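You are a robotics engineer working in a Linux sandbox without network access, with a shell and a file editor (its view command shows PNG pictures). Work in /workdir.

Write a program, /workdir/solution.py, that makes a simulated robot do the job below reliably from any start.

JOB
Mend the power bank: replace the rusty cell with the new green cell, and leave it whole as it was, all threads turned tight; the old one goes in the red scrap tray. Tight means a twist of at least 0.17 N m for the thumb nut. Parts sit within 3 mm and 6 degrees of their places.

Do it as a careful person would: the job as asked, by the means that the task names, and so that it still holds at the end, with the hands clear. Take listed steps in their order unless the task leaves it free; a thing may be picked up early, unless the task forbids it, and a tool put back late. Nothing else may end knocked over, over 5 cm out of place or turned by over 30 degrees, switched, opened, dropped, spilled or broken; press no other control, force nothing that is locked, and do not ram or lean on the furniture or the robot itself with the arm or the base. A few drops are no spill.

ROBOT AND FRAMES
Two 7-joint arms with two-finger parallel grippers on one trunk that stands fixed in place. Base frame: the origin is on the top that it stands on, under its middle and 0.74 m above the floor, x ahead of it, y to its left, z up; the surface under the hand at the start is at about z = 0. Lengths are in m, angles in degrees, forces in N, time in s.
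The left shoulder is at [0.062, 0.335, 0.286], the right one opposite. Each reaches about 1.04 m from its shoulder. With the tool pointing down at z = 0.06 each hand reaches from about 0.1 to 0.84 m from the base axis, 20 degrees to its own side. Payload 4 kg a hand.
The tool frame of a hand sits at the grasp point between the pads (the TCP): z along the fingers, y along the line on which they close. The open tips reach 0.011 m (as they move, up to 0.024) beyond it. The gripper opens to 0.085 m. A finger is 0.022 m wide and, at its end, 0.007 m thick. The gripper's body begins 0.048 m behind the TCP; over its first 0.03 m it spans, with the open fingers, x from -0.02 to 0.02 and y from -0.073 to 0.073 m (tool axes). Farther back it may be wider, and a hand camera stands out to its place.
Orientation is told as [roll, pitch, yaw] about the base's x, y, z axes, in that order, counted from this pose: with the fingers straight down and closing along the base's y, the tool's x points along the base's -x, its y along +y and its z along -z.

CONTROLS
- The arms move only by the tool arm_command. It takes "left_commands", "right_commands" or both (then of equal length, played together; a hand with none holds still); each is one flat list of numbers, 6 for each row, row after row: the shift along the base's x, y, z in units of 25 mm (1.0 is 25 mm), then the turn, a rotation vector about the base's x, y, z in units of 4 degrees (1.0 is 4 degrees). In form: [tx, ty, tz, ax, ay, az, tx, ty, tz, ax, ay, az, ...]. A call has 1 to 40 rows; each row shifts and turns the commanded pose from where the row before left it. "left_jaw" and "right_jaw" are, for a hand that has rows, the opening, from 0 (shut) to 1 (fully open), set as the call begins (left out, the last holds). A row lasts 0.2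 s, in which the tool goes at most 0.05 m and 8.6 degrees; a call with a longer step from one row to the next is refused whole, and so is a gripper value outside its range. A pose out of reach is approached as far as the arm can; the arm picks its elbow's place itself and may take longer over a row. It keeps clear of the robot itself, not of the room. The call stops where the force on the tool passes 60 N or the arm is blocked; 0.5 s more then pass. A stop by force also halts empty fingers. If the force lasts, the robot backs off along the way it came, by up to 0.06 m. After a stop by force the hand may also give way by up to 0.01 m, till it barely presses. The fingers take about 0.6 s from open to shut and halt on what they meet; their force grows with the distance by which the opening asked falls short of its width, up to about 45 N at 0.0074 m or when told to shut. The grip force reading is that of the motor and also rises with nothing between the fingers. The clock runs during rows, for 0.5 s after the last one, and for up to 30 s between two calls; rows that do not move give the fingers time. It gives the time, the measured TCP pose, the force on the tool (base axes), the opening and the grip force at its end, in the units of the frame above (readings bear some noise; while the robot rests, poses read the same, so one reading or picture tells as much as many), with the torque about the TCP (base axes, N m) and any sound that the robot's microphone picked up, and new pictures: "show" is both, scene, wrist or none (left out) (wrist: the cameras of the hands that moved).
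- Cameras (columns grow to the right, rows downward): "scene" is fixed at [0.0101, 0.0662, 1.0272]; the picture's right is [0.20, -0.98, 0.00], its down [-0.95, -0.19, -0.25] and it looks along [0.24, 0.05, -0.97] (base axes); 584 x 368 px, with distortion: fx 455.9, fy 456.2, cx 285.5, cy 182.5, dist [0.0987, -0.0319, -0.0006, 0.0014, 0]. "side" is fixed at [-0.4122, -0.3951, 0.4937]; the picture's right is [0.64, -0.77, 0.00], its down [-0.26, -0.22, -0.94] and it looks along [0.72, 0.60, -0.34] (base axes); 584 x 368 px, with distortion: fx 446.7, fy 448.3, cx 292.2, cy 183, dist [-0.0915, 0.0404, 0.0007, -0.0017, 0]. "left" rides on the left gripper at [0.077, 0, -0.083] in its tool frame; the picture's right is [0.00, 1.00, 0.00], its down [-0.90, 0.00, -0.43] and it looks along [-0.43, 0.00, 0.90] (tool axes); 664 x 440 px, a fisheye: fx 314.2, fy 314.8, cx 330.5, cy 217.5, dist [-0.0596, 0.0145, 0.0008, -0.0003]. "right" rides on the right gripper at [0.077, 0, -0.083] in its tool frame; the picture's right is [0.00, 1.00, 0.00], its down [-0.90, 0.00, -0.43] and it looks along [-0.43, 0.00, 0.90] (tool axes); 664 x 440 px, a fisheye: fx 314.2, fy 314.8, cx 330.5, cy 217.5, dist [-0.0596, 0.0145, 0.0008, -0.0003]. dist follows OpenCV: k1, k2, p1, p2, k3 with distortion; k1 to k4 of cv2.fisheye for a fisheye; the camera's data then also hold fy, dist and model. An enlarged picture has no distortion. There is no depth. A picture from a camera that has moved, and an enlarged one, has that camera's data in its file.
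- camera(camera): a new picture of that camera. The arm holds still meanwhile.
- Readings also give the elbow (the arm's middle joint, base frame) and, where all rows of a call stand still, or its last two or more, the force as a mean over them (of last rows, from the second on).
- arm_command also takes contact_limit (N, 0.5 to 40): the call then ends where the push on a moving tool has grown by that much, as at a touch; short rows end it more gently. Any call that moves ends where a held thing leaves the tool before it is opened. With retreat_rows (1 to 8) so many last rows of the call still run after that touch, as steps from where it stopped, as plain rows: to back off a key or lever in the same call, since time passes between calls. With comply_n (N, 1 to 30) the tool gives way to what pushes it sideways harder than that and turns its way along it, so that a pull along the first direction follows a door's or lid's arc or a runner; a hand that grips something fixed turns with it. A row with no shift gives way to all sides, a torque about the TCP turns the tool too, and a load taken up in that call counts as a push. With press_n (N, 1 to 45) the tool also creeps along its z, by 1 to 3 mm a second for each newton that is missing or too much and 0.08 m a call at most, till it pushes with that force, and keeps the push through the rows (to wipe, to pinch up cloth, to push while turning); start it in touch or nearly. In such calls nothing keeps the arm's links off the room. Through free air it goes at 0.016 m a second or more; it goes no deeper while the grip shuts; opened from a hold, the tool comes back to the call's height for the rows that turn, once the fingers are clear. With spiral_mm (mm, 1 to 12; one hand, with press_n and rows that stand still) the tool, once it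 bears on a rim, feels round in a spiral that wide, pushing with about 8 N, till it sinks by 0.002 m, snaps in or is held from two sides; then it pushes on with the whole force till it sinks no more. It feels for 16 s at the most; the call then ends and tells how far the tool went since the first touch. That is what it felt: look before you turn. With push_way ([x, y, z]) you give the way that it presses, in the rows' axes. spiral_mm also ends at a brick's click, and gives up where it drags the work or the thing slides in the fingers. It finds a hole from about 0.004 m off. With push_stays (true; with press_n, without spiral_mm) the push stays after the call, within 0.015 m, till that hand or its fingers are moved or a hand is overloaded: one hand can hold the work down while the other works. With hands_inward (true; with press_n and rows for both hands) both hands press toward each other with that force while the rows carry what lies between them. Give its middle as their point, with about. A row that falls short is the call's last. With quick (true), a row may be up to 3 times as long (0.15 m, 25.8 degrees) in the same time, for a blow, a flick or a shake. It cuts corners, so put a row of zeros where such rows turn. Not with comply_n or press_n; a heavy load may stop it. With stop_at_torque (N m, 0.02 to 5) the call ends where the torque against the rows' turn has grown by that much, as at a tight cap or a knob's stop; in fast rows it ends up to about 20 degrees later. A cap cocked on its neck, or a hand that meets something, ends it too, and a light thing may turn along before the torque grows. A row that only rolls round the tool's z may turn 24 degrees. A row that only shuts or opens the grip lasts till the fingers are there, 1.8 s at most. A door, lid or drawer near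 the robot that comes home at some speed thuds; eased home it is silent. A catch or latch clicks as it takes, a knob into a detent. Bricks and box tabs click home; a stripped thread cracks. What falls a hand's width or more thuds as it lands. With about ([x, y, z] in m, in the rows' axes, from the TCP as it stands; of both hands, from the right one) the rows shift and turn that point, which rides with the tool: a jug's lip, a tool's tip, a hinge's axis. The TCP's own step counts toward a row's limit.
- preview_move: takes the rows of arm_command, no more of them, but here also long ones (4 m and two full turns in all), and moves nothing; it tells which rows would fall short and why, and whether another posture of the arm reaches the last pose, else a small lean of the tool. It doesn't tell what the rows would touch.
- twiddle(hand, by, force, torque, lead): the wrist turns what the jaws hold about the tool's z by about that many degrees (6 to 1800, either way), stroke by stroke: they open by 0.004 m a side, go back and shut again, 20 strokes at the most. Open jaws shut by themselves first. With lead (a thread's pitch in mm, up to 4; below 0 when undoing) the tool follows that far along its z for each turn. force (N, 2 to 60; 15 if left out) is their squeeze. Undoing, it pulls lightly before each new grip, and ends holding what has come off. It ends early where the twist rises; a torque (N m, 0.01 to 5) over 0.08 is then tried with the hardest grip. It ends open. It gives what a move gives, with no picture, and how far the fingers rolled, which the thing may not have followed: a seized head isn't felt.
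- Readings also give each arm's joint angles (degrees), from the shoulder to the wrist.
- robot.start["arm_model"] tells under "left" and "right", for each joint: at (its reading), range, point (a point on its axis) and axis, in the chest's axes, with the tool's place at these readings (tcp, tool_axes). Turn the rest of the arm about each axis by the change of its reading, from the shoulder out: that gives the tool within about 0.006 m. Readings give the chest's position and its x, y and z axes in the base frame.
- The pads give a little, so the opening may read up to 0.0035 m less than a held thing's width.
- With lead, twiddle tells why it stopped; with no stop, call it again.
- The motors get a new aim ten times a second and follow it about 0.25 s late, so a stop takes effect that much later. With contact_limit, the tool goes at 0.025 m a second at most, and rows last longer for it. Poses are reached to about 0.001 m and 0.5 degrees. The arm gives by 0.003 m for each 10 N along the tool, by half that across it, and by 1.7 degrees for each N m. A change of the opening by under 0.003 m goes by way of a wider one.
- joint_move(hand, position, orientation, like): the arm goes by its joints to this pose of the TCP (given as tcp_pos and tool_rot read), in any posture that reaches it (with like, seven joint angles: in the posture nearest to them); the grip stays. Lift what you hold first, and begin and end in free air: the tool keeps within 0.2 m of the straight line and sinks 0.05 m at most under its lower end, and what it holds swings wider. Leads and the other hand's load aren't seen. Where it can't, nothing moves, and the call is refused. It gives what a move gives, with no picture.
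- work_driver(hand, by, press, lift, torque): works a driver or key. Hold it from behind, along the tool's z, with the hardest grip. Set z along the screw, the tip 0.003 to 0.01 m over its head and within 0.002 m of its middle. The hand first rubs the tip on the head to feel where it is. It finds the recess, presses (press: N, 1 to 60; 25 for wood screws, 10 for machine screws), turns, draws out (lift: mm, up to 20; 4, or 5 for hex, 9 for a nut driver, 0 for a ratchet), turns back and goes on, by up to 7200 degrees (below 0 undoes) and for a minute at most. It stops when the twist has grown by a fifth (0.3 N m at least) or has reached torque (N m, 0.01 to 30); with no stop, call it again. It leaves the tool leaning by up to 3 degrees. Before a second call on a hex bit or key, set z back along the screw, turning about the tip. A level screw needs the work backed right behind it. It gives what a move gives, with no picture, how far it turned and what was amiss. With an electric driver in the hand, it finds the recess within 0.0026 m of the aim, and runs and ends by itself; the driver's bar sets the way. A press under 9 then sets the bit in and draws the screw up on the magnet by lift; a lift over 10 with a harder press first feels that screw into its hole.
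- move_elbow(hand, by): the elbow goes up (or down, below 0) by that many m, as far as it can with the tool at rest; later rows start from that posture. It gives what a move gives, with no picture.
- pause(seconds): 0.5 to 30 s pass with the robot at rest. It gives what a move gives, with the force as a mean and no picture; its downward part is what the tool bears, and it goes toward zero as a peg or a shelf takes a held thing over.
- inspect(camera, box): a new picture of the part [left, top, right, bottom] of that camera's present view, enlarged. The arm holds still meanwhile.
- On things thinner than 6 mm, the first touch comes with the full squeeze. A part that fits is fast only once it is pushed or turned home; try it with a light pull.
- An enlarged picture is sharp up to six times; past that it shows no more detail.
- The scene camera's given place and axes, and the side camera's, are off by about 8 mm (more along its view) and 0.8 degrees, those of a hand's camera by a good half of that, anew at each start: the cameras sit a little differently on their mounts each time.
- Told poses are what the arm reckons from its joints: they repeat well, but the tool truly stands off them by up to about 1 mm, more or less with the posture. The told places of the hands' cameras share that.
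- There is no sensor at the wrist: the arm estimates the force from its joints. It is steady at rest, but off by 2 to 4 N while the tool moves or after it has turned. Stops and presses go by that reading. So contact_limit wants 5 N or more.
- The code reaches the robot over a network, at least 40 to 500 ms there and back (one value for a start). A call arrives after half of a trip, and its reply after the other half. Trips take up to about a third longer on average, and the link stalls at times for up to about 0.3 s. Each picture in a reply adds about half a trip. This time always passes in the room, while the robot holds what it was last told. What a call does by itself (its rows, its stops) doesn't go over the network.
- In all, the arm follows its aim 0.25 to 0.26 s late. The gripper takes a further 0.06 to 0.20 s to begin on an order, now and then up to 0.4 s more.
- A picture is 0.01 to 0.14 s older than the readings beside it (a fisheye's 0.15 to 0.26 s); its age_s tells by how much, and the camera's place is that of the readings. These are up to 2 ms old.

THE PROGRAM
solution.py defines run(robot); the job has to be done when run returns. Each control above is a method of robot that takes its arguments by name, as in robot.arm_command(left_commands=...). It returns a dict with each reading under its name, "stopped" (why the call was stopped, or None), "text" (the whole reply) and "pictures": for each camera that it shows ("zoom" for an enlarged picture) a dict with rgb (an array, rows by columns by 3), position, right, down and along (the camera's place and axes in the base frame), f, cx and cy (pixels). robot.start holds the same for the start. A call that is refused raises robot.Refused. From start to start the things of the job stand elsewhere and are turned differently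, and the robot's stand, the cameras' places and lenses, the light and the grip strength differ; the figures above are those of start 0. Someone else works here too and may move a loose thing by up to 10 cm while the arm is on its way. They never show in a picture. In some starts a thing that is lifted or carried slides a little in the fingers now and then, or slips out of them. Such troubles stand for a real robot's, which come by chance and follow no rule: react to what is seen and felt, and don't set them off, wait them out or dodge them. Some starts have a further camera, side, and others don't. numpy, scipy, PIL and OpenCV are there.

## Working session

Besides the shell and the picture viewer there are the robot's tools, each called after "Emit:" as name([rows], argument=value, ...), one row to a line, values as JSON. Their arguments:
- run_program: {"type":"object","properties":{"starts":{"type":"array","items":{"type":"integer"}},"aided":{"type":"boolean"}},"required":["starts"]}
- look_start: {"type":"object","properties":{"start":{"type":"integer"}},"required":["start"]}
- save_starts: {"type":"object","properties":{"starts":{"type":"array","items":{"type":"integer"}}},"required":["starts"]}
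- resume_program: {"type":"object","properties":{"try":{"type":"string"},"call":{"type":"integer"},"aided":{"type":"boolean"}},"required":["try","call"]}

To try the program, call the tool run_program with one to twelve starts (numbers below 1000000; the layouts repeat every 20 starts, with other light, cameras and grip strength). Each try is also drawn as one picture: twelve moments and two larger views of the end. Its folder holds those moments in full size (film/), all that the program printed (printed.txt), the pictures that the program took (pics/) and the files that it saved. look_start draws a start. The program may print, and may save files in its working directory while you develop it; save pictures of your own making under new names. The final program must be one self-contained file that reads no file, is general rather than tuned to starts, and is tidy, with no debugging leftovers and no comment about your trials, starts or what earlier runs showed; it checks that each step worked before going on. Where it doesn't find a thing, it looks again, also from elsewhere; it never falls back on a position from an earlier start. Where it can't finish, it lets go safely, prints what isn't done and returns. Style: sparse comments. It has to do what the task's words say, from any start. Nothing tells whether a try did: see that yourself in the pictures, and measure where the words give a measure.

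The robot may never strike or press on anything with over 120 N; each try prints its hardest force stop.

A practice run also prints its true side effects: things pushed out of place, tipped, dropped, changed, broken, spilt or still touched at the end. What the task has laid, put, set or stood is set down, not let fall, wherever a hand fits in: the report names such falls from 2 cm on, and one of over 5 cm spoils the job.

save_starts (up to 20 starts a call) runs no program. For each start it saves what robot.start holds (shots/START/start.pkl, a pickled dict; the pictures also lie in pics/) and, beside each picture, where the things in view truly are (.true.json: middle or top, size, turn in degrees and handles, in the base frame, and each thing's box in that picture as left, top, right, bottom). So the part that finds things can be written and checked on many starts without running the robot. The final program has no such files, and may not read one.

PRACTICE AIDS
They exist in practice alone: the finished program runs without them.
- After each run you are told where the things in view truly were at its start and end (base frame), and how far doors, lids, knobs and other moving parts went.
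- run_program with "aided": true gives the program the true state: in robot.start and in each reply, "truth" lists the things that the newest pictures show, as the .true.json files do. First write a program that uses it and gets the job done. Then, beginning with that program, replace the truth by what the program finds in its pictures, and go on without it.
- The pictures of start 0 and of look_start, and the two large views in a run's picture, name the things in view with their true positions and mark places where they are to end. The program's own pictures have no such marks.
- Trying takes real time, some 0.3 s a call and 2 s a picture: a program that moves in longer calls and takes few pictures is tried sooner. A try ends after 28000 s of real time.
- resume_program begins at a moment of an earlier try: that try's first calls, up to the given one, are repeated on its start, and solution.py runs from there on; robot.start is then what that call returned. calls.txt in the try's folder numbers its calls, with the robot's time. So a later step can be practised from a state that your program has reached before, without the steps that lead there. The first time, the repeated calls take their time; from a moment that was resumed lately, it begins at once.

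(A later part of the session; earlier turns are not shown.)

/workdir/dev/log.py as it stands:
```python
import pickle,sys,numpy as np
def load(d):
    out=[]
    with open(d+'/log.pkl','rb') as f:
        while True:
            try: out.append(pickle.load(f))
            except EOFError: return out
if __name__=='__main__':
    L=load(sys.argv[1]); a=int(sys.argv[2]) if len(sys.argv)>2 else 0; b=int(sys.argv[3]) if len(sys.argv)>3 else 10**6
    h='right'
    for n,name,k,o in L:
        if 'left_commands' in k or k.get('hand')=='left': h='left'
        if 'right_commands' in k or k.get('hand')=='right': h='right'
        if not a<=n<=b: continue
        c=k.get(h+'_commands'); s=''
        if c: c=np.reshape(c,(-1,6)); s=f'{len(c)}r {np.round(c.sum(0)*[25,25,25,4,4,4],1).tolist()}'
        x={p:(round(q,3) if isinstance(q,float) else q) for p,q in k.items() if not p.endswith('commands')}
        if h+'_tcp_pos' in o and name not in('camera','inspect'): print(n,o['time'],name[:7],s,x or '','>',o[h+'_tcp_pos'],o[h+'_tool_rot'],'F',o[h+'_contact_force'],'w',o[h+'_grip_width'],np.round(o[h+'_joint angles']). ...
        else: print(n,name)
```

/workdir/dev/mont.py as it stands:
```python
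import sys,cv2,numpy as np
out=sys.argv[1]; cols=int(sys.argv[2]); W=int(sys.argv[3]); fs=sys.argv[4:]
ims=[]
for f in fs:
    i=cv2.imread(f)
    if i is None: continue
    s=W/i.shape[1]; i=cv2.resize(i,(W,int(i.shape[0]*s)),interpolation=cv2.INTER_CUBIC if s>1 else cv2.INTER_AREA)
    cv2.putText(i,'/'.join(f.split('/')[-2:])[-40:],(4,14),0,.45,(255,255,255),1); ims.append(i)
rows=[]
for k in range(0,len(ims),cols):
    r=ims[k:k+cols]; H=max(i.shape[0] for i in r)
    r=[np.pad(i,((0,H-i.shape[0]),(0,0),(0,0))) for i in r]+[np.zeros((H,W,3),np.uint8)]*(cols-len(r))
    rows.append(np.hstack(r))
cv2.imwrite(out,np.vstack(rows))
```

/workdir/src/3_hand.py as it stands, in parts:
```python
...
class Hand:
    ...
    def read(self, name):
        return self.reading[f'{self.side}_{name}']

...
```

```bash
cd /workdir; f(){ echo "#### $1"; grep -v "^.*align [0-9]" runs/024_start$1/out.txt | awk "/$2/{c++} c>=$3{print}" | head -$4 | cut -c1-190; }; f 54 "== 9" 2 60
```

```text
#### 54
[383 834s] == 9 put back the hood
[384 834s]    grip hood right turn 60 lean 0
[390 842s]    locate hood True [379.7 110.8  23.8] 60.2 tilt 0.0 [1. 1.] err [-0.3 -0.2  0.8] yaw 0.2 Ttilt 0
[395 852s]      touch False [0.1 0.1 0.1] z 45.9 F [0.6, 0.1, -0.1]
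[397 856s]      touch False [ 0.1 -0.2  0.2] z 75.7 F [0.7, 0.4, -1.0]
[398 859s] arm_command: stopped in row 6 (right hand): the held thing left the tool; the commanded pose is now the measured one 
Trying to put back the hood: the load slipped out of the fingers
[398 859s] !! TROUBLE; recover
[406 877s]    search hood [348.9 125.   22.7] 60 tilt 0 err [-0.1  0.   0.7] yaw 0.7 Ttilt 90
[406 877s] == 9 put back the hood
[407 877s]    grip hood right turn 60 lean 0
[412 887s]    locate hood True [348.7 124.1  22.4] 59.7 tilt 0.0 [0.9  0.76] err [-0.3 -0.9  0.4] yaw 0.7 Ttilt 90
[417 898s]      touch False [0.1 0.3 0.3] z 44.7 F [-0.6, -1.1, -1.6]
[419 903s]      touch False [-0.6 -0.7 -0.8] z 75.0 F [0.0, 1.4, -0.7]
[422 909s]    hold hood [ 0.7  0.5 19. ] d [ 1.2  0.5 -3.5  0.1 -0.2  0.2] [0.97] w 0.0464 err [ 0.  -0.4  3.8] yaw 0.2 Ttilt 90
[424 913s]      touch True [ 0.1  0.5 40.8] z 152.1 F [0.5, -0.7, -1.8]
[425 915s]      touch False [ 0.1 -0.3 -0.3] z 166.3 F [-1.5, 0.4, -0.5]
[427 916s]    hold hood [ 0.4  0.4 18.8] d [-0.3 -0.1 -0.2 -0.  -0.1 -0.1] [0.91] w 0.046 err [ 0.2 -0.8  4.3] yaw 0.3 Ttilt 91
[429 920s]      touch True [-0.2 -0.  41.2] z 152.3 F [1.2, 0.6, -1.1]
[430 922s]      touch False [0.3 0.3 0.1] z 166.6 F [0.5, 0.7, 0.3]
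[432 924s]    hold hood [ 0.7  0.4 18.7] d [ 0.4  0.  -0.1  0.   0.1 -0. ] [0.89] w 0.046 err [ 0.1 -0.4  4.3] yaw 0.3 Ttilt 91
[434 928s]      touch True [-0.1 -0.4 41.2] z 152.2 F [0.3, -1.0, 0.6]
[435 930s]      touch False [ 0.7  0.  -0.2] z 166.2 F [-0.8, 0.1, -0.8]
[437 931s]    hold hood [ 0.6  0.4 18.8] d [-0.1  0.1  0.1  0.   0.1  0. ] [1.] w 0.046 err [-0.4 -0.7  4.1] yaw 0.3 Ttilt 90
[439 935s]      touch True [ 0.2 -0.2 41.2] z 152.2 F [-1.0, -0.3, 1.1]
[440 937s]      touch False [ 0.1  0.7 -0.2] z 166.0 F [0.4, -0.9, -1.8]
[442 939s]    hold hood [ 0.8  0.4 18.9] d [ 0.2 -0.   0.1 -0.   0.  -0. ] [1.] w 0.046 err [-0.  -0.   3.9] yaw 0.2 Ttilt 91
[444 943s]      touch True [-0.4  0.4 41. ] z 152.2 F [-0.2, -1.0, 1.6]
[445 944s]      touch False [ 0.4 -0.3 -0.4] z 165.9 F [1.2, 1.3, -1.1]
[447 946s]    hold hood [ 0.7  0.4 18.8] d [-0.1  0.  -0.1  0.   0.   0.1] [1.] w 0.046 err [-0.3  0.3  4.3] yaw 0.2 Ttilt 91
[449 950s]      touch True [ 0.2 -0.8 41.1] z 152.2 F [-0.8, -1.3, 0.6]
[450 952s]      touch False [-0.3  1.2  0. ] z 166.3 F [0.5, 1.3, -1.0]
[452 954s]    hold hood [ 0.5  0.4 18.7] d [-0.2 -0.1 -0.1 -0.   0.  -0. ] [1.] w 0.046 err [ 0.1 -0.2  4.2] yaw 0.3 Ttilt 91
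[454 958s]      touch True [-0.9 -0.2 41.1] z 152.1 F [-0.6, 0.1, -0.9]
[455 960s]      touch False [ 0.8 -0.1  0.7] z 166.8 F [1.0, 0.1, -1.3]
[457 961s]    hold hood [ 0.5  0.3 18.8] d [ 0.1 -0.   0.  -0.   0.  -0. ] [0.97] w 0.046 err [-0.1 -0.1  3.8] yaw 0.3 Ttilt 91
[459 965s]      touch True [ 0.4 -0.3 41.2] z 152.2 F [0.3, -0.7, 0.6]
Trying to put back the hood: the hood does not go into its place
[459 965s] !! TROUBLE; recover
[460 967s]      touch False [-0.1  0.4 -0.3] z 165.9 F [0.0, 0.3, -1.2]
[463 974s]    hold hood [-0.1  0.4 18.5] d [-0.7  0.1 -0.3  0.  -0.2 -0. ] [0.99] w 0.046 err [-0.4 -0.6  3.9] yaw -0.1 Ttilt 91
[465 979s]      touch True [ 0.3  0.2 11.4] z 45.2 F [0.3, -1.3, -0.1]
[465 979s]    let go hood [380.  110.   23.2] 60 gap 3.4
[467 983s] == 9 put back the hood
[468 983s]    grip hood right turn 60 lean 0
[474 990s]    locate hood True [380.5 109.7  22.9] 60.0 tilt 0.0 [0.89 0.89] err [-0.5 -1.3  0.9] yaw -0.0 Ttilt 90
[477 997s]      touch False [-0.3 -0.3  0.3] z 45.2 F [1.1, -0.9, 1.3]
[479 1002s]      touch False [ 0.3  0.5 -0.3] z 75.6 F [0.5, 1.5, -3.1]
[482 1008s]    hold hood [ 0.9  0.4 19.7] d [ 0.7  0.4 -3.   0.1 -0.3  0. ] [0.9] w 0.0464 err [-0.3 -0.1  3.7] yaw 0.3 Ttilt 90
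[484 1013s]      touch True [ 1.  -0.6 41.2] z 153.1 F [0.5, -1.3, 3.3]
[486 1016s] ** SLIP hood at [177.6 -91.7 166.3]
Trying to put back the hood: the load slipped out of the fingers
[487 1017s] !! TROUBLE; recover
[495 1036s]    search hood [  44.5 -128.5   23.9] 92 tilt 0 err [ 1.5 -0.5  1.9] yaw 0.5 Ttilt 90
[495 1036s] == 9 put back the hood
[501 1056s]    grip hood left turn -88 lean 0
[506 1066s]    locate hood True [  43.6 -127.1   22.9] 91.6 tilt 0.0 [0.83 0.82] err [0.6 0.9 0.9] yaw 0.6 Ttilt 90
[511 1077s]      touch False [-0.2 -0.2  0.1] z 45.0 F [0.4, 0.8, 0.7]
[513 1082s]      touch False [ 0.6  0.5 -0.6] z 75.2 F [-0.2, -0.5, -2.2]
[516 1086s]    hold hood [ 0.5  0.6 20.1] d [ 0.7  0.6 -2.5  0.1 -0.3 -0.1] [0.99] w 0.046 err [-0.3  0.2  3.7] yaw 0.1 Ttilt 90
```

```bash
cd /workdir && f(){ echo "#### $1"; grep -v "^.*align [0-9]" runs/024_start$1/out.txt | awk "/$2/{c++} c>=$3{print}" | head -$4 | cut -c1-190; }; f 41 "== 8" 1 12; f 43 "SLIP" 3 24;  f 57 "SLIP" 3 16; f 47 "== 11" 1 8; f 52 "== 9" 1 14
```

```text
#### 41
[329 631s] == 8 put back the contact board
[330 631s]    grip contact board right turn 92 lean 0
[338 640s]    locate contact board True [280.5 -30.2   1.7] 91.4 tilt 0.0 [0.96 0.99] err [ 0.5 -0.2 -4.3] yaw 0.4 Ttilt 0
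Trying to put back the contact board: the right arm fell short
[343 648s] !! TROUBLE; recover
[345 650s] == 8 put back the contact board
[346 650s]    grip contact board right turn -89 lean 0
[353 663s]    locate contact board True [280.6 -30.3   1.6] 91.5 tilt 0.0 [0.53 0.49] err [ 0.6 -0.3 -4.4] yaw 0.5 Ttilt 0
Trying to put back the contact board: the right arm fell short
[358 671s] !! TROUBLE; recover
[360 673s] == 8 put back the contact board
[361 673s]    grip contact board right turn 91 lean 0
#### 43
[357 832s] ** SLIP contact board at [ 381.8 -100.5  127.6]
Trying to put back the contact board: the load slipped out of the fingers
[358 833s] !! TROUBLE; recover
[369 855s]    search contact board [378.2 -99.7   1.4] 91 tilt 0 err [ 0.2  0.3 -4.6] yaw 0.2 Ttilt 0
[369 855s] == 8 put back the contact board
[370 855s]    grip contact board right turn 91 lean 0
[375 862s]    locate contact board True [378.  -99.6   1.5] 91.2 tilt 0.0 [0.92 0.91] err [-0.   0.4 -4.5] yaw 0.2 Ttilt 0
[379 869s]      touch False [ 0.2  0.5 -0.7] z 26.8 F [0.0, -1.0, 0.0]
[381 872s]      touch False [-0.4 -0.5  0.3] z 56.7 F [-0.9, 1.2, 0.8]
[384 877s] arm_command:  thud
[384 877s] ** SLIP contact board at [321.9 -18.2 141.7]
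Trying to put back the contact board: the load slipped out of the fingers
[385 878s] !! TROUBLE; recover
[394 896s]    search contact board [355.5  -7.5  12.6] 110 tilt 2 err [-0.5  0.5  6.6] yaw -0.2 Ttilt 180
[394 896s] == 8 put back the contact board
[395 896s]    grip contact board right turn 110 lean 2
[402 906s]    locate contact board True [355.2  -7.4  12.4] 109.9 tilt 1.8 [0.98 0.99] err [-0.8  0.6  6.4] yaw -0.1 Ttilt 180
[404 909s]      touch False [-0.2 -0.   0.5] z 38.9 F [1.1, 0.1, -0.7]
Trying to put back the contact board: the fingers missed the contact board
[405 911s] !! TROUBLE; recover
[407 915s] == 8 put back the contact board
[408 915s]    grip contact board right turn 110 lean 2
[415 922s]    locate contact board True [355.   -7.6  12.5] 109.9 tilt 1.8 [0.99 1.  ] err [-1.   0.4  6.5] yaw -0.1 Ttilt 180
[420 929s]      touch False [-0.3  0.1 -0.2] z 38.3 F [0.4, -0.5, -0.3]
#### 57
[190 446s] ** SLIP hood at [339.9  12.  160.5]
Trying to lift off the hood: the load slipped out of the fingers
[191 447s] !! TROUBLE; recover
[199 465s]    search hood [427.4  -4.7  21.8] 88 tilt 0 err [-0.6 -0.7 -0.2] yaw -0.1 Ttilt 90
[199 465s] == 3 lift off the hood
[199 465s] == 4 lift off the contact board
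[200 465s]    grip contact board right turn 90 lean 0
[207 476s]    locate contact board True [227.7 -39.6  82.6] 89.8 tilt 0.0 [0.96 0.98] err [-0.3  0.4 -4.4] yaw -0.2 Ttilt 0
[212 484s]      touch False [-0.5 -0.3 -0.1] z 108.5 F [-0.5, 1.2, 0.7]
[214 489s]      touch False [ 0.   0.2 -0.4] z 150.5 F [-1.1, 0.5, -0.7]
[217 495s]    hold contact board [-0.2 -0.4 25.9] d [-0.7 -0.4  0.   0.  -0.1 -0.3] [0.99] w 0.016 err [-0.6  0.2 -4.1] yaw 0.1 Ttilt 0
[219 500s]      touch True [-0.1  0.9  7.8] z 27.7 F [-0.3, -0.2, -1.4]
[219 500s]    let go contact board [420. 210.   2.] 90 gap -0.2
[221 503s] == 5 find the rusty cell
[227 512s]    cells [ 0.8 -0.2  1.6]q1.0 [ 0.8 -0.2  1.9]q1.0 [0. 0. 0.]q0.0 [ 0.5 -0.1  2.1]q1.0 [ 0.3 -0.   1.9]q1.0 bank [227.5 -39.5] 90.02
[227 512s]    rust [0.   0.   0.93 0.   0.  ]
#### 47
[470 1036s] == 11 tighten the second nut
[471 1036s]    grip second thumb nut right turn 165 lean 30
[480 1058s]    locate second thumb nut True [423.2 -32.9   7. ] -15.2 tilt 180.0 [0.49 0.86] err [ 5.2 -2.9 -5. ] yaw 0.0 Ttilt 85
[485 1068s]      touch False [0.2 0.2 0.3] z 28.8 F [-2.5, -1.0, 1.3]
[487 1072s]      touch False [ 0.4 -0.1  0.3] z 57.6 F [0.5, 1.2, -2.6]
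[492 1087s]    hold second thumb nut [ 1.7  0.  23.1] d [0. 0. 0. 0. 0. 0.] [0.31] w 0.0267 err [-0.5  6.3 -6.5] yaw 0.0 Ttilt 33
[494 1093s]      touch True [0.5 0.5 6.4] z 20.9 F [-0.3, -0.3, 1.1]
[494 1093s]    let go second thumb nut [340.  -10.   12.4] 90 gap -1.4
#### 52
[312 633s] == 9 put back the hood
[313 633s]    grip hood right turn 30 lean 0
[320 647s]    locate hood True [ 380.  -309.8   23.6] 30.1 tilt 0.0 [1. 1.] err [ 0.  -0.8  0.6] yaw 0.1 Ttilt 0
[323 652s]      touch True [ 0.5  0.5 19. ] z 64.6 F [0.4, 0.4, 1.4]
Trying to put back the hood: the fingers met something over the hood
[323 652s] !! TROUBLE; recover
[325 656s] == 9 put back the hood
[326 656s]    grip hood right turn 30 lean 0
[331 661s]    search hood [ 301.7 -318.9   23.2] 30 tilt 0 err [8.7 5.1 0.2] yaw -0.2 Ttilt 0
[331 661s]    locate hood False [ 301.7 -318.9   23.2] 29.8 tilt 0.0 [0.48 0.53] err [8.7 5.1 0.2] yaw -0.2 Ttilt 0
[359 714s]    calib left [-2.49 -5.08  4.88 -0.16  0.33 -0.18] [0.99 0.88 0.99 1.   1.   1.   0.99 0.99] err [-0.4  0.3  0.2] yaw 0.2 Ttilt 0
[360 714s]    grip hood left turn 210 lean 0
[365 725s]    locate hood True [ 292.7 -323.9   23.3] 30.2 tilt 0.0 [0.99 1.  ] err [-0.3  0.1  0.3] yaw 0.2 Ttilt 0
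[369 732s]      touch False [-0.1  0.1  0.6] z 45.9 F [1.6, 1.0, -2.2]
```

```bash
cd /workdir && cat > /tmp/t.py <<'E'
import sys,numpy as np,glob,os,re
sys.path.insert(0,'dev'); from log import load
for d in sorted(glob.glob('runs/02[124]_*')):
    L=load(d); grip=None; prev=None; txt=open(d+'/out.txt').read().splitlines()
    for n,name,k,o in L:
        st=o.get('stopped') or ''
        for h in 'left','right':
            if k.get(h+'_jaw')==0: grip=(o['time'],o[h+'_tcp_pos'])
        if 'left the tool' in st:
            h='left' if 'left hand' in st else 'right'
            nxt=[l for l in txt if 'search' in l and int(l[1:].split()[0])>=n][:1]
            c=np.reshape(k[h+'_commands'],(-1,6))
            print(d[5:],n,'since grip',round(o['time']-grip[0],1),'z',o[h+'_tcp_pos'],'row',st.split()[3],len(c),'step',np.round(c[0,:3]*25),re.sub(r'err \[.*\] yaw \S+','',nxt[0].split('search')[1]) if nxt else '')
        if 'right_tcp_pos' in o: prev=o
E
python3 /tmp/t.py; grep -v "align [0-9]" runs/024_start57/out.txt | awk '/SLIP/{c++} c>=3{print}' | grep -A12 "SLIP" | tail -0; grep -A14 -m1 "Trying to put the rusty" runs/024_start57/out.txt | cut -c1-190; grep -h "search hood" runs/024*/out.txt | awk '{print $NF}' | sort | uniq -c
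```

```text
021_start5 84 since grip 10.7 z [0.3117, -0.017, 0.1749] row 34 40 step [ 4. -4.  0.]  first thumb nut [367.3   4.2   6.9] 0 tilt 180  Ttilt 180
022_start11 146 since grip 9.5 z [0.3409, 0.0695, 0.1336] row 12 12 step [12. 17. -2.]  second thumb nut [294.2  25.    6.5] 0 tilt 0  Ttilt 0
022_start5 346 since grip 6.8 z [0.2505, 0.0983, 0.1598] row 14 16 step [-2. 14.  5.]  first thumb nut [341.2 244.5  12.5] 169 tilt 90  Ttilt 85
022_start5 378 since grip 3.0 z [0.3409, 0.2455, 0.0617] row 9 9 step [0. 0. 4.]  first thumb nut [360.4 230.3   6.2] 0 tilt 0  Ttilt 0
022_start7 331 since grip 6.7 z [0.261, 0.0198, 0.1509] row 12 17 step [-7.  4.  4.]  first thumb nut [289.8   6.2   6.5] 180 tilt 0  Ttilt 0
024_start47 560 since grip 0.0 z [0.3221, -0.0105, 0.0299] row 2 2 step [0. 0. 0.]  second thumb nut [341.3 -58.9   6.7] 0 tilt 0  Ttilt 0
024_start52 372 since grip 4.6 z [0.28, -0.2841, 0.2037] row 7 15 step [-3.  7. 22.]  hood [ 292.1 -318.8   23.1] 30 tilt 0  Ttilt 0
024_start54 398 since grip 5.2 z [0.3793, 0.1107, 0.1647] row 6 6 step [ 0.  0. 22.]  hood [348.9 125.   22.7] 60 tilt 0  Ttilt 90
024_start55 391 since grip 4.7 z [0.3214, 0.055, 0.1652] row 6 6 step [ 0.  0. 22.]  hood [413.8  88.6  23.2] 99 tilt 0  Ttilt 0
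Trying to put the rusty cell in the tray: the load slipped out of the fingers
[245 541s] !! TROUBLE; recover
[252 550s]    cells [0.7 0.  1.4]q1.0 [0.5 0.  1.4]q1.0 [0. 0. 0.]q0.0 [0.5 0.  1.6]q1.0 [0.4 0.  1.3]q1.0 bank [227.3 -39.5] 90.07
[252 550s]    rust [0. 0. 0. 0. 0.]
[258 565s]    search rusty cell [ 277.6 -112.5    9.7] 135 tilt 90 err [-1.4  0.5 -1.3] yaw 0.0 Ttilt 94
[258 565s] == 6 put the rusty cell in the tray
[259 565s]    grip rusty cell right turn -45 lean 30
[265 580s]    locate rusty cell True [ 276.5 -111.8   10.7] -44.1 tilt 90.0 [0.78 0.61] err [-2.5  1.2 -0.3] yaw 0.0 Ttilt 94
[269 587s]      align 4 [ 0.8 -0.8 -0.2 -0.1  0.3  0.2]
[270 589s]      touch True [10.9 -9.1 22.4] z 51.9 F [2.9, 1.1, 3.0]
Trying to put the rusty cell in the tray: the fingers met something over the rusty cell
[270 589s] !! TROUBLE; recover
[272 593s] == 6 put the rusty cell in the tray
[273 593s]    grip rusty cell right turn 136 lean 30
[281 608s]    search rusty cell [325.  -66.    9.2] 134 tilt 90 err [-1.   1.   0.2] yaw 0.0 Ttilt 90
     11 0
      1 180
      1 32
      2 39
      3 90
```

```bash
cd /workdir && python3 dev/mont.py /tmp/a.png 3 500 $(ls runs/024_start57/pics/*.png | tail -1) $(ls runs/024_start41/pics/*right.png | tail -1) $(ls runs/024_start47/pics/*.png | tail -1) $(ls runs/024_start43/pics/*.png | tail -1) $(python3 - <<'E'
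import sys; sys.path.insert(0,'/workdir/dev')
from log import load
import glob
d='/workdir/runs/024_start54'
files=sorted((f for f in glob.glob(d+'/pics/*.png') if '/000_' not in f),key=lambda f:int(f.split('/')[-1].split('_')[0]))
ns=[n for n,name,k,o in load(d) if name in('camera','inspect')]
print(*[f for n,f in zip(ns,files) if 399<=n<=406][1:3])
E
)
```

```text
(no output)
```

View /tmp/a.png

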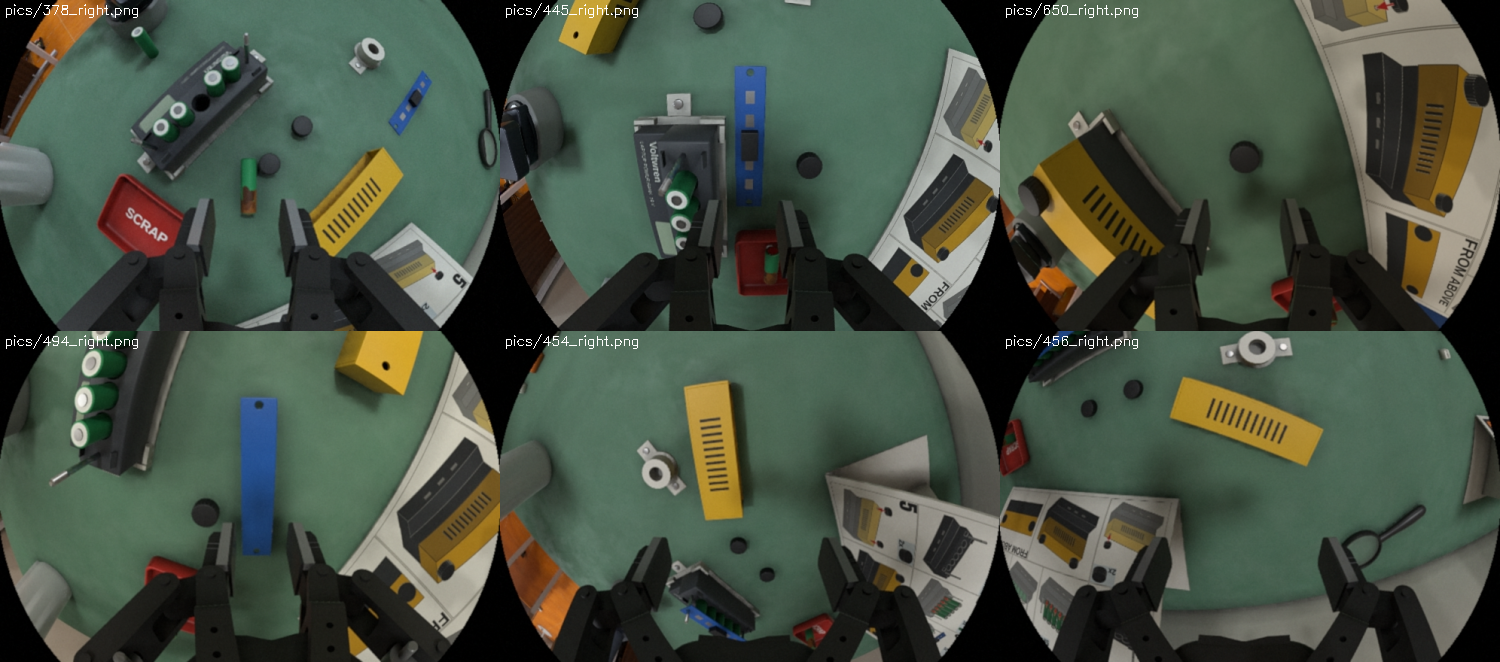

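```bash
cd /workdir && wc -l src/*.py && cat src/1_vision.py
```

```text
  296 src/1_vision.py
  170 src/2_things.py
  225 src/3_hand.py
  456 src/4_work.py
  313 src/5_job.py
 1460 total
"""Mend the power bank: open it, swap the rusty cell for the new one, close it again."""
from contextlib import suppress
from dataclasses import dataclass, field, replace
from functools import cached_property
from itertools import product

import cv2
import numpy as np
from numpy.linalg import inv, norm
from scipy import ndimage, optimize
from scipy.spatial.transform import Rotation


class Trouble(Exception):
    """A step did not work."""


class Shortfall(Trouble):
    """An arm did not get as far as it was told to."""


# ---------------------------------------------------------------- geometry

def pose(position=(0, 0, 0), axes=np.eye(3)):
    matrix = np.eye(4)
    matrix[:3, :3], matrix[:3, 3] = axes, position
    return matrix


def spin(axis, degrees):
    return Rotation.from_euler(axis, degrees, degrees=True).as_matrix()


def apply(frame, points):
    return np.asarray(points) @ frame[:3, :3].T + frame[:3, 3]


def shifted(frame, x=0., y=0., z=0.):
    return pose((x, y, z)) @ frame


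def nudged(frame, step):
    """The frame shifted by step[:3] and turned about its origin by step[3:] degrees."""
    turn = Rotation.from_rotvec(step[3:], degrees=True).as_matrix()
    return pose(frame[:3, 3] + step[:3], turn @ frame[:3, :3])


def difference(frame, start):
    """The step that nudges start into frame."""
    turn = Rotation.from_matrix(frame[:3, :3] @ start[:3, :3].T).as_rotvec(degrees=True)
    return np.r_[frame[:3, 3] - start[:3, 3], turn]


def wrap(degrees, period=360):
    return (degrees + period / 2) % period - period / 2


def bearing(vector):
    return np.degrees(np.arctan2(vector[1], vector[0]))


def tilt(frame):
    return np.degrees(np.arccos(np.clip(frame[2, 2], -1, 1)))


def apart(a, b):
    return norm(a[:2, 3] - b[:2, 3])


def box(xs, ys, zs):
    return np.array([(x, y, z) for x in xs for y in ys for z in zs])


def block(length, width, height):
    return box(*[(-size / 2, size / 2) for size in (length, width, height)])


def lathe(*profile):
    """Corners of a round solid, from (radius, height) pairs."""
    angles = np.linspace(0, 2 * np.pi, 36, endpoint=False)
    return np.array([(r * np.cos(a), r * np.sin(a), z) for r, z in profile for a in angles])


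def ramp(value, zero, one):
    return np.clip((value - zero) / (one - zero), 0, 1)


# ---------------------------------------------------------------- pictures

TABLE_TINT = np.exp([-.4, 0, -.3])

# Soft colour classes; r and b are log ratios to green, light is relative to the table.
COLOURS = {
    'table': lambda r, b, light: ramp(np.hypot(r + .4, b + .3), .15, .09),
    'yellow': lambda r, b, light: ramp(b, -.3, -.5) * ramp(r, -.15, 0) * ramp(r + b / 3, .25, .15),
    'blue': lambda r, b, light: ramp(b, .15, .3) * ramp(r, -.15, -.3),
    'red': lambda r, b, light: ramp(r, .35, .55) * ramp(b, -.7, -.5),
    'green': lambda r, b, light: ramp(r, -.6, -.8) * ramp(b, -.15, -.3),
    'rust': lambda r, b, light: ramp(r, .1, .3) * ramp(b + r / 4, -.1, -.25),
    'tarnished': lambda r, b, light: ramp(b - .15 * r, -.31, -.41) * ramp(r, .75, .55),
    'white': lambda r, b, light: ramp(np.hypot(r, b), .35, .22) * ramp(light, .6, .85),
    'black': lambda r, b, light: ramp(np.hypot(r, b), .4, .25) * ramp(light, 1., .7) + ramp(light, .42, .3),
    'grey': lambda r, b, light: ramp(r, -.4, -.2),
    'bare': lambda r, b, light: ramp(b, -.7, -.35),
}


def finger_solids(opening):
    """Convex pieces that cover the gripper, in the tool frame."""
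    inner = opening / 2 - .001
    pad = box((-.012, .012), (inner, inner + .0105), (-.016, .025))
    root = box((-.0145, .0145), (inner + .001, inner + .019), (-.03, .006))
    knuckle = box((-.021, .021), (.008, .064), (-.07, -.056))
    link = np.vstack([box((-.021, .021), (inner + .001, inner + .024), (-.03, -.012)), knuckle])
    palm = box((-.022, .022), (-.04, .04), (-.075, -.047))
    return [palm] + [piece * (1, side, 1) for piece in (pad, root, link) for side in (1, -1)]


@dataclass
class Eye:
    """What has been learnt about a hand camera."""
    table: np.ndarray = None
    mount: np.ndarray = field(default_factory=pose)
    calibrated: bool = False


class View:
    """A hand camera's picture, with the camera's pose and lens."""

    def __init__(self, picture, eye, tool, opening):
        self.eye, self.tool = eye, tool
        axes = np.column_stack([picture[key] for key in ('right', 'down', 'along')])
        self.told = pose(picture['position'], Rotation.from_matrix(axes).as_matrix())
        self.focal = np.array([picture['f'], picture.get('fy', picture['f'])])
        self.centre = np.array([picture['cx'], picture['cy']])
        self.bend = picture['dist'] if picture.get('model') == 'fisheye' else None
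        self.noise = 1 if self.bend is not None else 2
        self.rgb = cv2.GaussianBlur(picture['rgb'].astype(np.float32), (0, 0), .7)
        self.scores = {}
        self.clear = np.ones(self.rgb.shape[:2], np.uint8)
        if self.bend is not None:
            rim = self.clear.shape[1] // 2 - 10
            self.clear = cv2.circle(self.clear * 0, self.centre.astype(int), rim, 1, -1)
        for piece in finger_solids(opening):
            self.cover(piece, tool)
        if eye.table is None:
            eye.table = self.table_colour()

    @property
    def camera(self):
        return self.told @ self.eye.mount

    def pixels(self, local):
        """Pixels of points given in the camera's frame."""
        side = np.hypot(local[..., 0], local[..., 1]) + 1e-12
        if self.bend is None:
            radius = side / np.maximum(local[..., 2], 1e-3)
        else:
            angle = np.minimum(np.arctan2(side, local[..., 2]), 1.4)
            radius = angle * np.polyval([*self.bend[::-1], 1], angle ** 2)
        return local[..., :2] * (radius / side)[..., None] * self.focal + self.centre

    def project(self, points):
        return self.pixels(apply(inv(self.camera), points))

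    def on_plane(self, pixel, height):
        """The point at that height that a pixel of a whole picture shows."""
        flat = (pixel - self.centre) / self.focal
        angle = radius = norm(flat) + 1e-9
        for _ in range(8):
            angle = radius / np.polyval([*self.bend[::-1], 1], angle ** 2)
        ray = self.camera[:3, :3] @ [*flat / radius * np.sin(angle), np.cos(angle)]
        return self.camera[:3, 3] + ray * (height - self.camera[2, 3]) / min(ray[2], -1e-3)

    def outline(self, solid, frame):
        """Points round the silhouette of a convex solid, in the solid's own frame."""
        local = apply(inv(self.camera) @ frame, solid)
        flat = local[:, :2] / np.maximum(local[:, 2:], 1e-3)
        order = cv2.convexHull(flat.astype(np.float32), returnPoints=False).ravel()
        order = np.r_[order, order[0]]
        run = np.r_[0, np.cumsum(norm(np.diff(self.pixels(local[order]), axis=0), axis=1))]
        stops = np.linspace(0, run[-1], int(np.clip(run[-1] / 3, 24, 160)), endpoint=False)
        return np.column_stack([np.interp(stops, run, column) for column in solid[order].T])

    def silhouette(self, solid, frame):
        return self.project(apply(frame, self.outline(solid, frame))).astype(np.float32)

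    def cover(self, solid, frame):
        """Disregard the pixels that this solid takes up."""
        cv2.fillPoly(self.clear, [self.silhouette(solid, frame).round().astype(np.int32)], 0)

    def table_colour(self):
        seen = self.rgb[self.clear > 0]
        greenish = seen[(seen[:, 1] > 1.15 * seen[:, 0]) & (seen[:, 1] > 1.03 * seen[:, 2])]
        if len(greenish) < .05 * len(seen):
            raise Trouble('the table is not in view')
        return np.median(greenish / greenish[:, 1:2], axis=0) * np.median(greenish[:, 1])

    @cached_property
    def shades(self):
        level = self.rgb / self.eye.table * TABLE_TINT
        red, green, blue = np.log(level + .02).transpose(2, 0, 1)
        return red - green, blue - green, level.mean(axis=2) / TABLE_TINT.mean()

    def score(self, colours):
        """How much each pixel looks like one of the named colours, from 0 to 1."""
        if colours not in self.scores:
            layers = [COLOURS[name](*self.shades) for name in colours.split()]
            self.scores[colours] = np.minimum(sum(layers), 1).astype(np.float32)
        return self.scores[colours]

    def share(self, colours, points):
        """The mean score at those of the points that are in plain view."""
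        pixels = self.project(points)
        seen = sample(self.clear, pixels) > 0
        return sample(self.score(colours), pixels)[seen].mean() if seen.any() else np.nan

    def contrast(self, face):
        """How much the middle of a round face differs from the ring round it."""
        inner, outer = [np.log(sample(self.rgb, self.project(apply(face, lathe((radius, 0))))) + 3)
                        for radius in (.0014, .0063)]
        return np.percentile(norm(inner - np.median(outer, axis=0), axis=1), 65)

    def edges(self, solid, colours, frame, reach):
        """Seek the solid's colour edge within reach of its expected silhouette.

        Gives the outline points whose edge was found, the edge pixels, their normals,
        and which points were in plain view."""
        points = self.outline(solid, frame)
        pixels = self.project(apply(frame, points))
        normals = (np.roll(pixels, -1, 0) - np.roll(pixels, 1, 0))[:, ::-1] * (1, -1)
        normals /= norm(normals, axis=1, keepdims=True) + 1e-9
        normals *= np.sign(np.sum(normals * (pixels - pixels.mean(0))))
        span = max(2., reach * self.focal[0] / norm(frame[:3, 3] - self.camera[:3, 3]))
        steps = np.arange(-np.ceil(span) - 4, np.ceil(span) + 4.1, .5)
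        lines = pixels[:, None] + steps[:, None] * normals[:, None]
        clear = ndimage.minimum_filter1d(sample(self.clear, lines), 9, axis=1) > 0
        fall = ndimage.correlate1d(sample(self.score(colours), lines), [1] * 5 + [0] * 3 + [-1] * 5, axis=1) / 5
        fall = fall * clear * (abs(steps) <= span)
        best = np.argmax(fall - .2 * abs(steps) / span, axis=1)
        found = fall[np.arange(len(best)), best] > .4
        slope = np.sum(np.gradient(sample(self.rgb, lines), axis=1) ** 2, axis=2)
        offset = steps[best]
        for _ in range(3):
            weight = slope * np.exp(-(steps - offset[:, None]) ** 2 / 4.5) + 1e-9
            offset = weight @ steps / weight.sum(axis=1)
        edge = pixels + offset[:, None] * normals
        return points[found], edge[found], normals[found], clear[:, len(steps) // 2] | found


def sample(image, pixels):
    pixels = np.atleast_2d(pixels).astype(np.float32)
    flat = pixels.reshape(-1, pixels.shape[-2], 2)
    values = cv2.remap(image, flat, None, cv2.INTER_LINEAR)
    return values.reshape(pixels.shape[:-1] + image.shape[2:])


def fit(views, marks, frames, spread, reach):
    """Fit parameters, with a Gaussian prior round zero, to the edges of marks (solid, colours).

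    frames(parameters) gives the marks' pose for each view. Returns the parameters and,
    for each view, the share of the visible outline that the fit explains."""
    spread = np.asarray(spread, float)
    free = spread > 0
    values = np.zeros(free.sum() + 1)

    def parameters(values):
        full = np.zeros(len(spread))
        full[free] = values[:-1] * spread[free]
        return full

    def edges(view, frame, reach):
        return [np.concatenate(part) for part in zip(*(view.edges(*mark, frame, reach) for mark in marks))]

    def misses(values):
        """Distances to the edges, in units of their noise; the last value swells the whole outline."""
        return [np.sum((view.project(apply(frame, points)) - edge) * normals, axis=1) / view.noise + values[-1] * .4
                for view, frame, (points, edge, normals, _) in zip(views, frames(parameters(values)), found)]

    def cost(values, slack):
        miss = np.concatenate(misses(values))
        return np.r_[miss / np.sqrt(1 + abs(miss) / slack), values]

    for share, slack in (1, 3), (.6, 2), (.3, 1), (0, .4), (0, .4):
        found = [edges(view, frame, max(reach * share, .0012)) for view, frame in zip(views, frames(parameters(values)))]
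        if sum(len(points) for points, *_ in found) < 8:
            return parameters(values), np.zeros(len(views))
        values = optimize.least_squares(cost, values, args=(slack,), method='lm', xtol=1e-4, ftol=1e-4).x
    return parameters(values), np.array([np.sum(abs(miss) < 1.2) / max(visible.sum(), 12)
                                         for miss, (*_, visible) in zip(misses(values), found)])


def refine(views, marks, frame, spread, reach):
    """Fit the pose of something that stands still; gives the pose and the fit's quality."""
    step, quality = fit(views, marks, lambda step: [nudged(frame, step)] * len(views), spread, reach)
    return nudged(frame, step), quality
```

```bash
cd /workdir && cat src/2_things.py
```

```text
# ---------------------------------------------------------------- the things of the job

STUD_OFFSET = .068
STUD_TOP = .108
CELL_PITCH = .0225
CASE_TOP = .052
CELL_TOP = .081
HOOD_TOP = .0985
BANK_TOP = .112
TRAY_FLOOR = .004
THREAD_PITCH_MM = .8


UPRIGHT, LYING = np.eye(3), spin('y', 90)
FLIPPED = pose(axes=spin('x', 180))


@dataclass(frozen=True, eq=False)
class Kind:
    solid: np.ndarray
    colours: str
    seat: float = 0.      # height of its middle in the bank
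    rise: float = 0.      # height of the TCP over its middle when gripped
    width: float = 0.
    opening: float = 0.
    round: bool = False
    foot: float = 0.      # how far it reaches below its solid
    pivot: float = 0.     # height over its middle of the point that a leaning hand aims at

    @property
    def size(self):
        return norm(self.solid, axis=1).max()

    @property
    def marks(self):
        return [(self.solid, self.colours)]


HOOD = Kind(block(.16, .044, .0465), 'yellow', .07525, .022, .044, .062)
BOARD = Kind(block(.148, .028, .002), 'blue', .083, .026, .016, .03, foot=.001)
NUT = Kind(lathe((.0124, -.0065), (.0124, .0055), (.0114, .0065)), 'black', .105, .0195, .0245, .04, True)
CELL = Kind(lathe((.0092, -.0325), (.0092, .0305), (.0085, .0315)), 'green white', .0485, .034, .018, .036, True,
            pivot=.021)
RUSTY = replace(CELL, colours='tarnished')
TRAY = Kind(block(.119, .089, .024), 'red')
RING = lathe((.0079, 0))
HELD_CELL = [(lathe((.0091, -.0325), (.0091, -.005)), 'green'), (RING + (0, 0, .0315), 'grey')]
STUD = lathe((.0025, HOOD_TOP - STUD_TOP), (.0025, -.002), (.0015, 0))


@dataclass(eq=False)
class Thing:
    name: str
    kind: Kind
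    pose: np.ndarray = None
    settled: bool = True  # known to rest squarely

    @property
    def corners(self):
        return apply(self.pose, self.kind.solid)

    @property
    def top(self):
        return self.corners[:, 2].max()

    @property
    def bottom(self):
        return self.corners[:, 2].min()


def resting_height(kind, axes=UPRIGHT):
    return kind.foot - (kind.solid @ axes[2]).min()


def facing_as(frame, earlier):
    """Of a thing's two like headings, the one nearer to that which it had earlier."""
    if earlier is not None and frame[:3, 0] @ earlier[:3, 0] < 0:
        return frame @ pose(axes=spin('z', 180))
    return frame


def blobs(view, colours):
    """Hulls of the patches of the first colour, alone and with the other colours that adjoin them."""
    main = colours.split()[0]
    for names in {main, colours}:
        mask = (view.score(names) > .5) * view.clear
        mask = cv2.morphologyEx(mask, cv2.MORPH_CLOSE, np.ones((5, 5), np.uint8))
        for contour in cv2.findContours(mask, cv2.RETR_EXTERNAL, cv2.CHAIN_APPROX_NONE)[0]:
            hull = cv2.convexHull(contour).astype(np.float32)
            if cv2.contourArea(hull) > 25 and sample(view.score(main), contour[:, 0]).mean() > .15:
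                yield hull


def middle(polygon):
    moments = cv2.moments(polygon)
    return np.array([moments['m10'], moments['m01']]) / moments['m00']


def sightings(view, kind, axes, height):
    """Yield (likeness, pose) for blobs that look like the kind, posed so at that height."""
    upright_and_round = kind.round and abs(axes[2, 2]) > .9
    for hull in blobs(view, kind.colours):
        area, spot = cv2.contourArea(hull), view.on_plane(middle(hull), height)
        if norm(spot[:2]) > .8 or spot[0] < -.03:
            continue
        matches = []
        for turn in [0] if upright_and_round else range(0, 180, 10):
            frame = pose(spot, spin('z', turn) @ axes)
            shape = cv2.convexHull(view.silhouette(kind.solid, frame))
            size = cv2.contourArea(shape)
            if not area / 4 < size < area * 4:
                break
            common = cv2.intersectConvexConvex(hull, shape)[0]
            matches.append((common / (area + size - common), frame, shape))
        if matches:
            overlap, frame, shape = max(matches, key=lambda match: match[0])
            around = middle(shape) + (shape[:, 0] - middle(shape)) * 1.5
            setting = sample(view.score('table red'), around).mean()
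            if overlap > .45 and (setting > .3 or height > .04):
                yield overlap + setting / 2, frame


# ---------------------------------------------------------------- the room

class Room:
    """Upper bounds for the height of what stands on the table, on a grid.

    A line of sight that ends on bare table shows that nothing stands in its way."""

    STEP = .01
    CORNER = np.array([-.15, -.75, 0])
    SHAPE = (95, 151, 46)
    TALLEST = .34

    def __init__(self):
        self.height = np.full(self.SHAPE[:2], self.TALLEST)
        self.points = np.moveaxis(np.indices(self.SHAPE), 0, -1) * self.STEP + self.CORNER

    def carve(self, view):
        patches, _ = ndimage.label((cv2.blur(view.score('table'), (5, 5)) > .8) * view.clear)
        bare = ((patches > 0) & (np.bincount(patches.ravel())[patches] > 4000)).astype(np.float32)
        for points in np.moveaxis(self.points[:, :, :int(self.TALLEST / self.STEP):2], 2, 0):
            level = points[0, 0, 2]
            open_to_view = sample(bare, view.project(points)) > .5
            self.height[open_to_view & (self.height > level)] = level

    def footprint(self, corners, margin):
        cells = (corners[:, 1::-1] - self.CORNER[1::-1]) / self.STEP
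        hull = (cv2.convexHull(cells.astype(np.float32)) * 16).astype(np.int32)
        inside = cv2.fillConvexPoly(np.zeros(self.SHAPE[:2], np.uint8), hull, 1, shift=4)
        return ndimage.distance_transform_edt(inside == 0, self.STEP) <= margin

    def cap(self, corners, margin, height):
        self.height[self.footprint(corners, margin) & (self.height > height)] = height

    def fill(self, corners, height):
        self.height[self.footprint(corners, 0) & (self.height < height)] = height

    def space(self, solids):
        """A function that gives points' distance to the nearest obstacle, these solids included."""
        height = self.height.copy()
        for corners in solids:
            inside = self.footprint(corners, 0)
            height[inside] = np.maximum(height[inside], corners[:, 2].max())
        filled = (self.points[..., 2] < height[..., None] + self.STEP / 2) & (height[..., None] > 0)
        distance = ndimage.distance_transform_edt(~filled, self.STEP)
        return lambda points: ndimage.map_coordinates(
            distance, np.moveaxis((points - self.CORNER) / self.STEP, -1, 0), order=1, mode='nearest')
```

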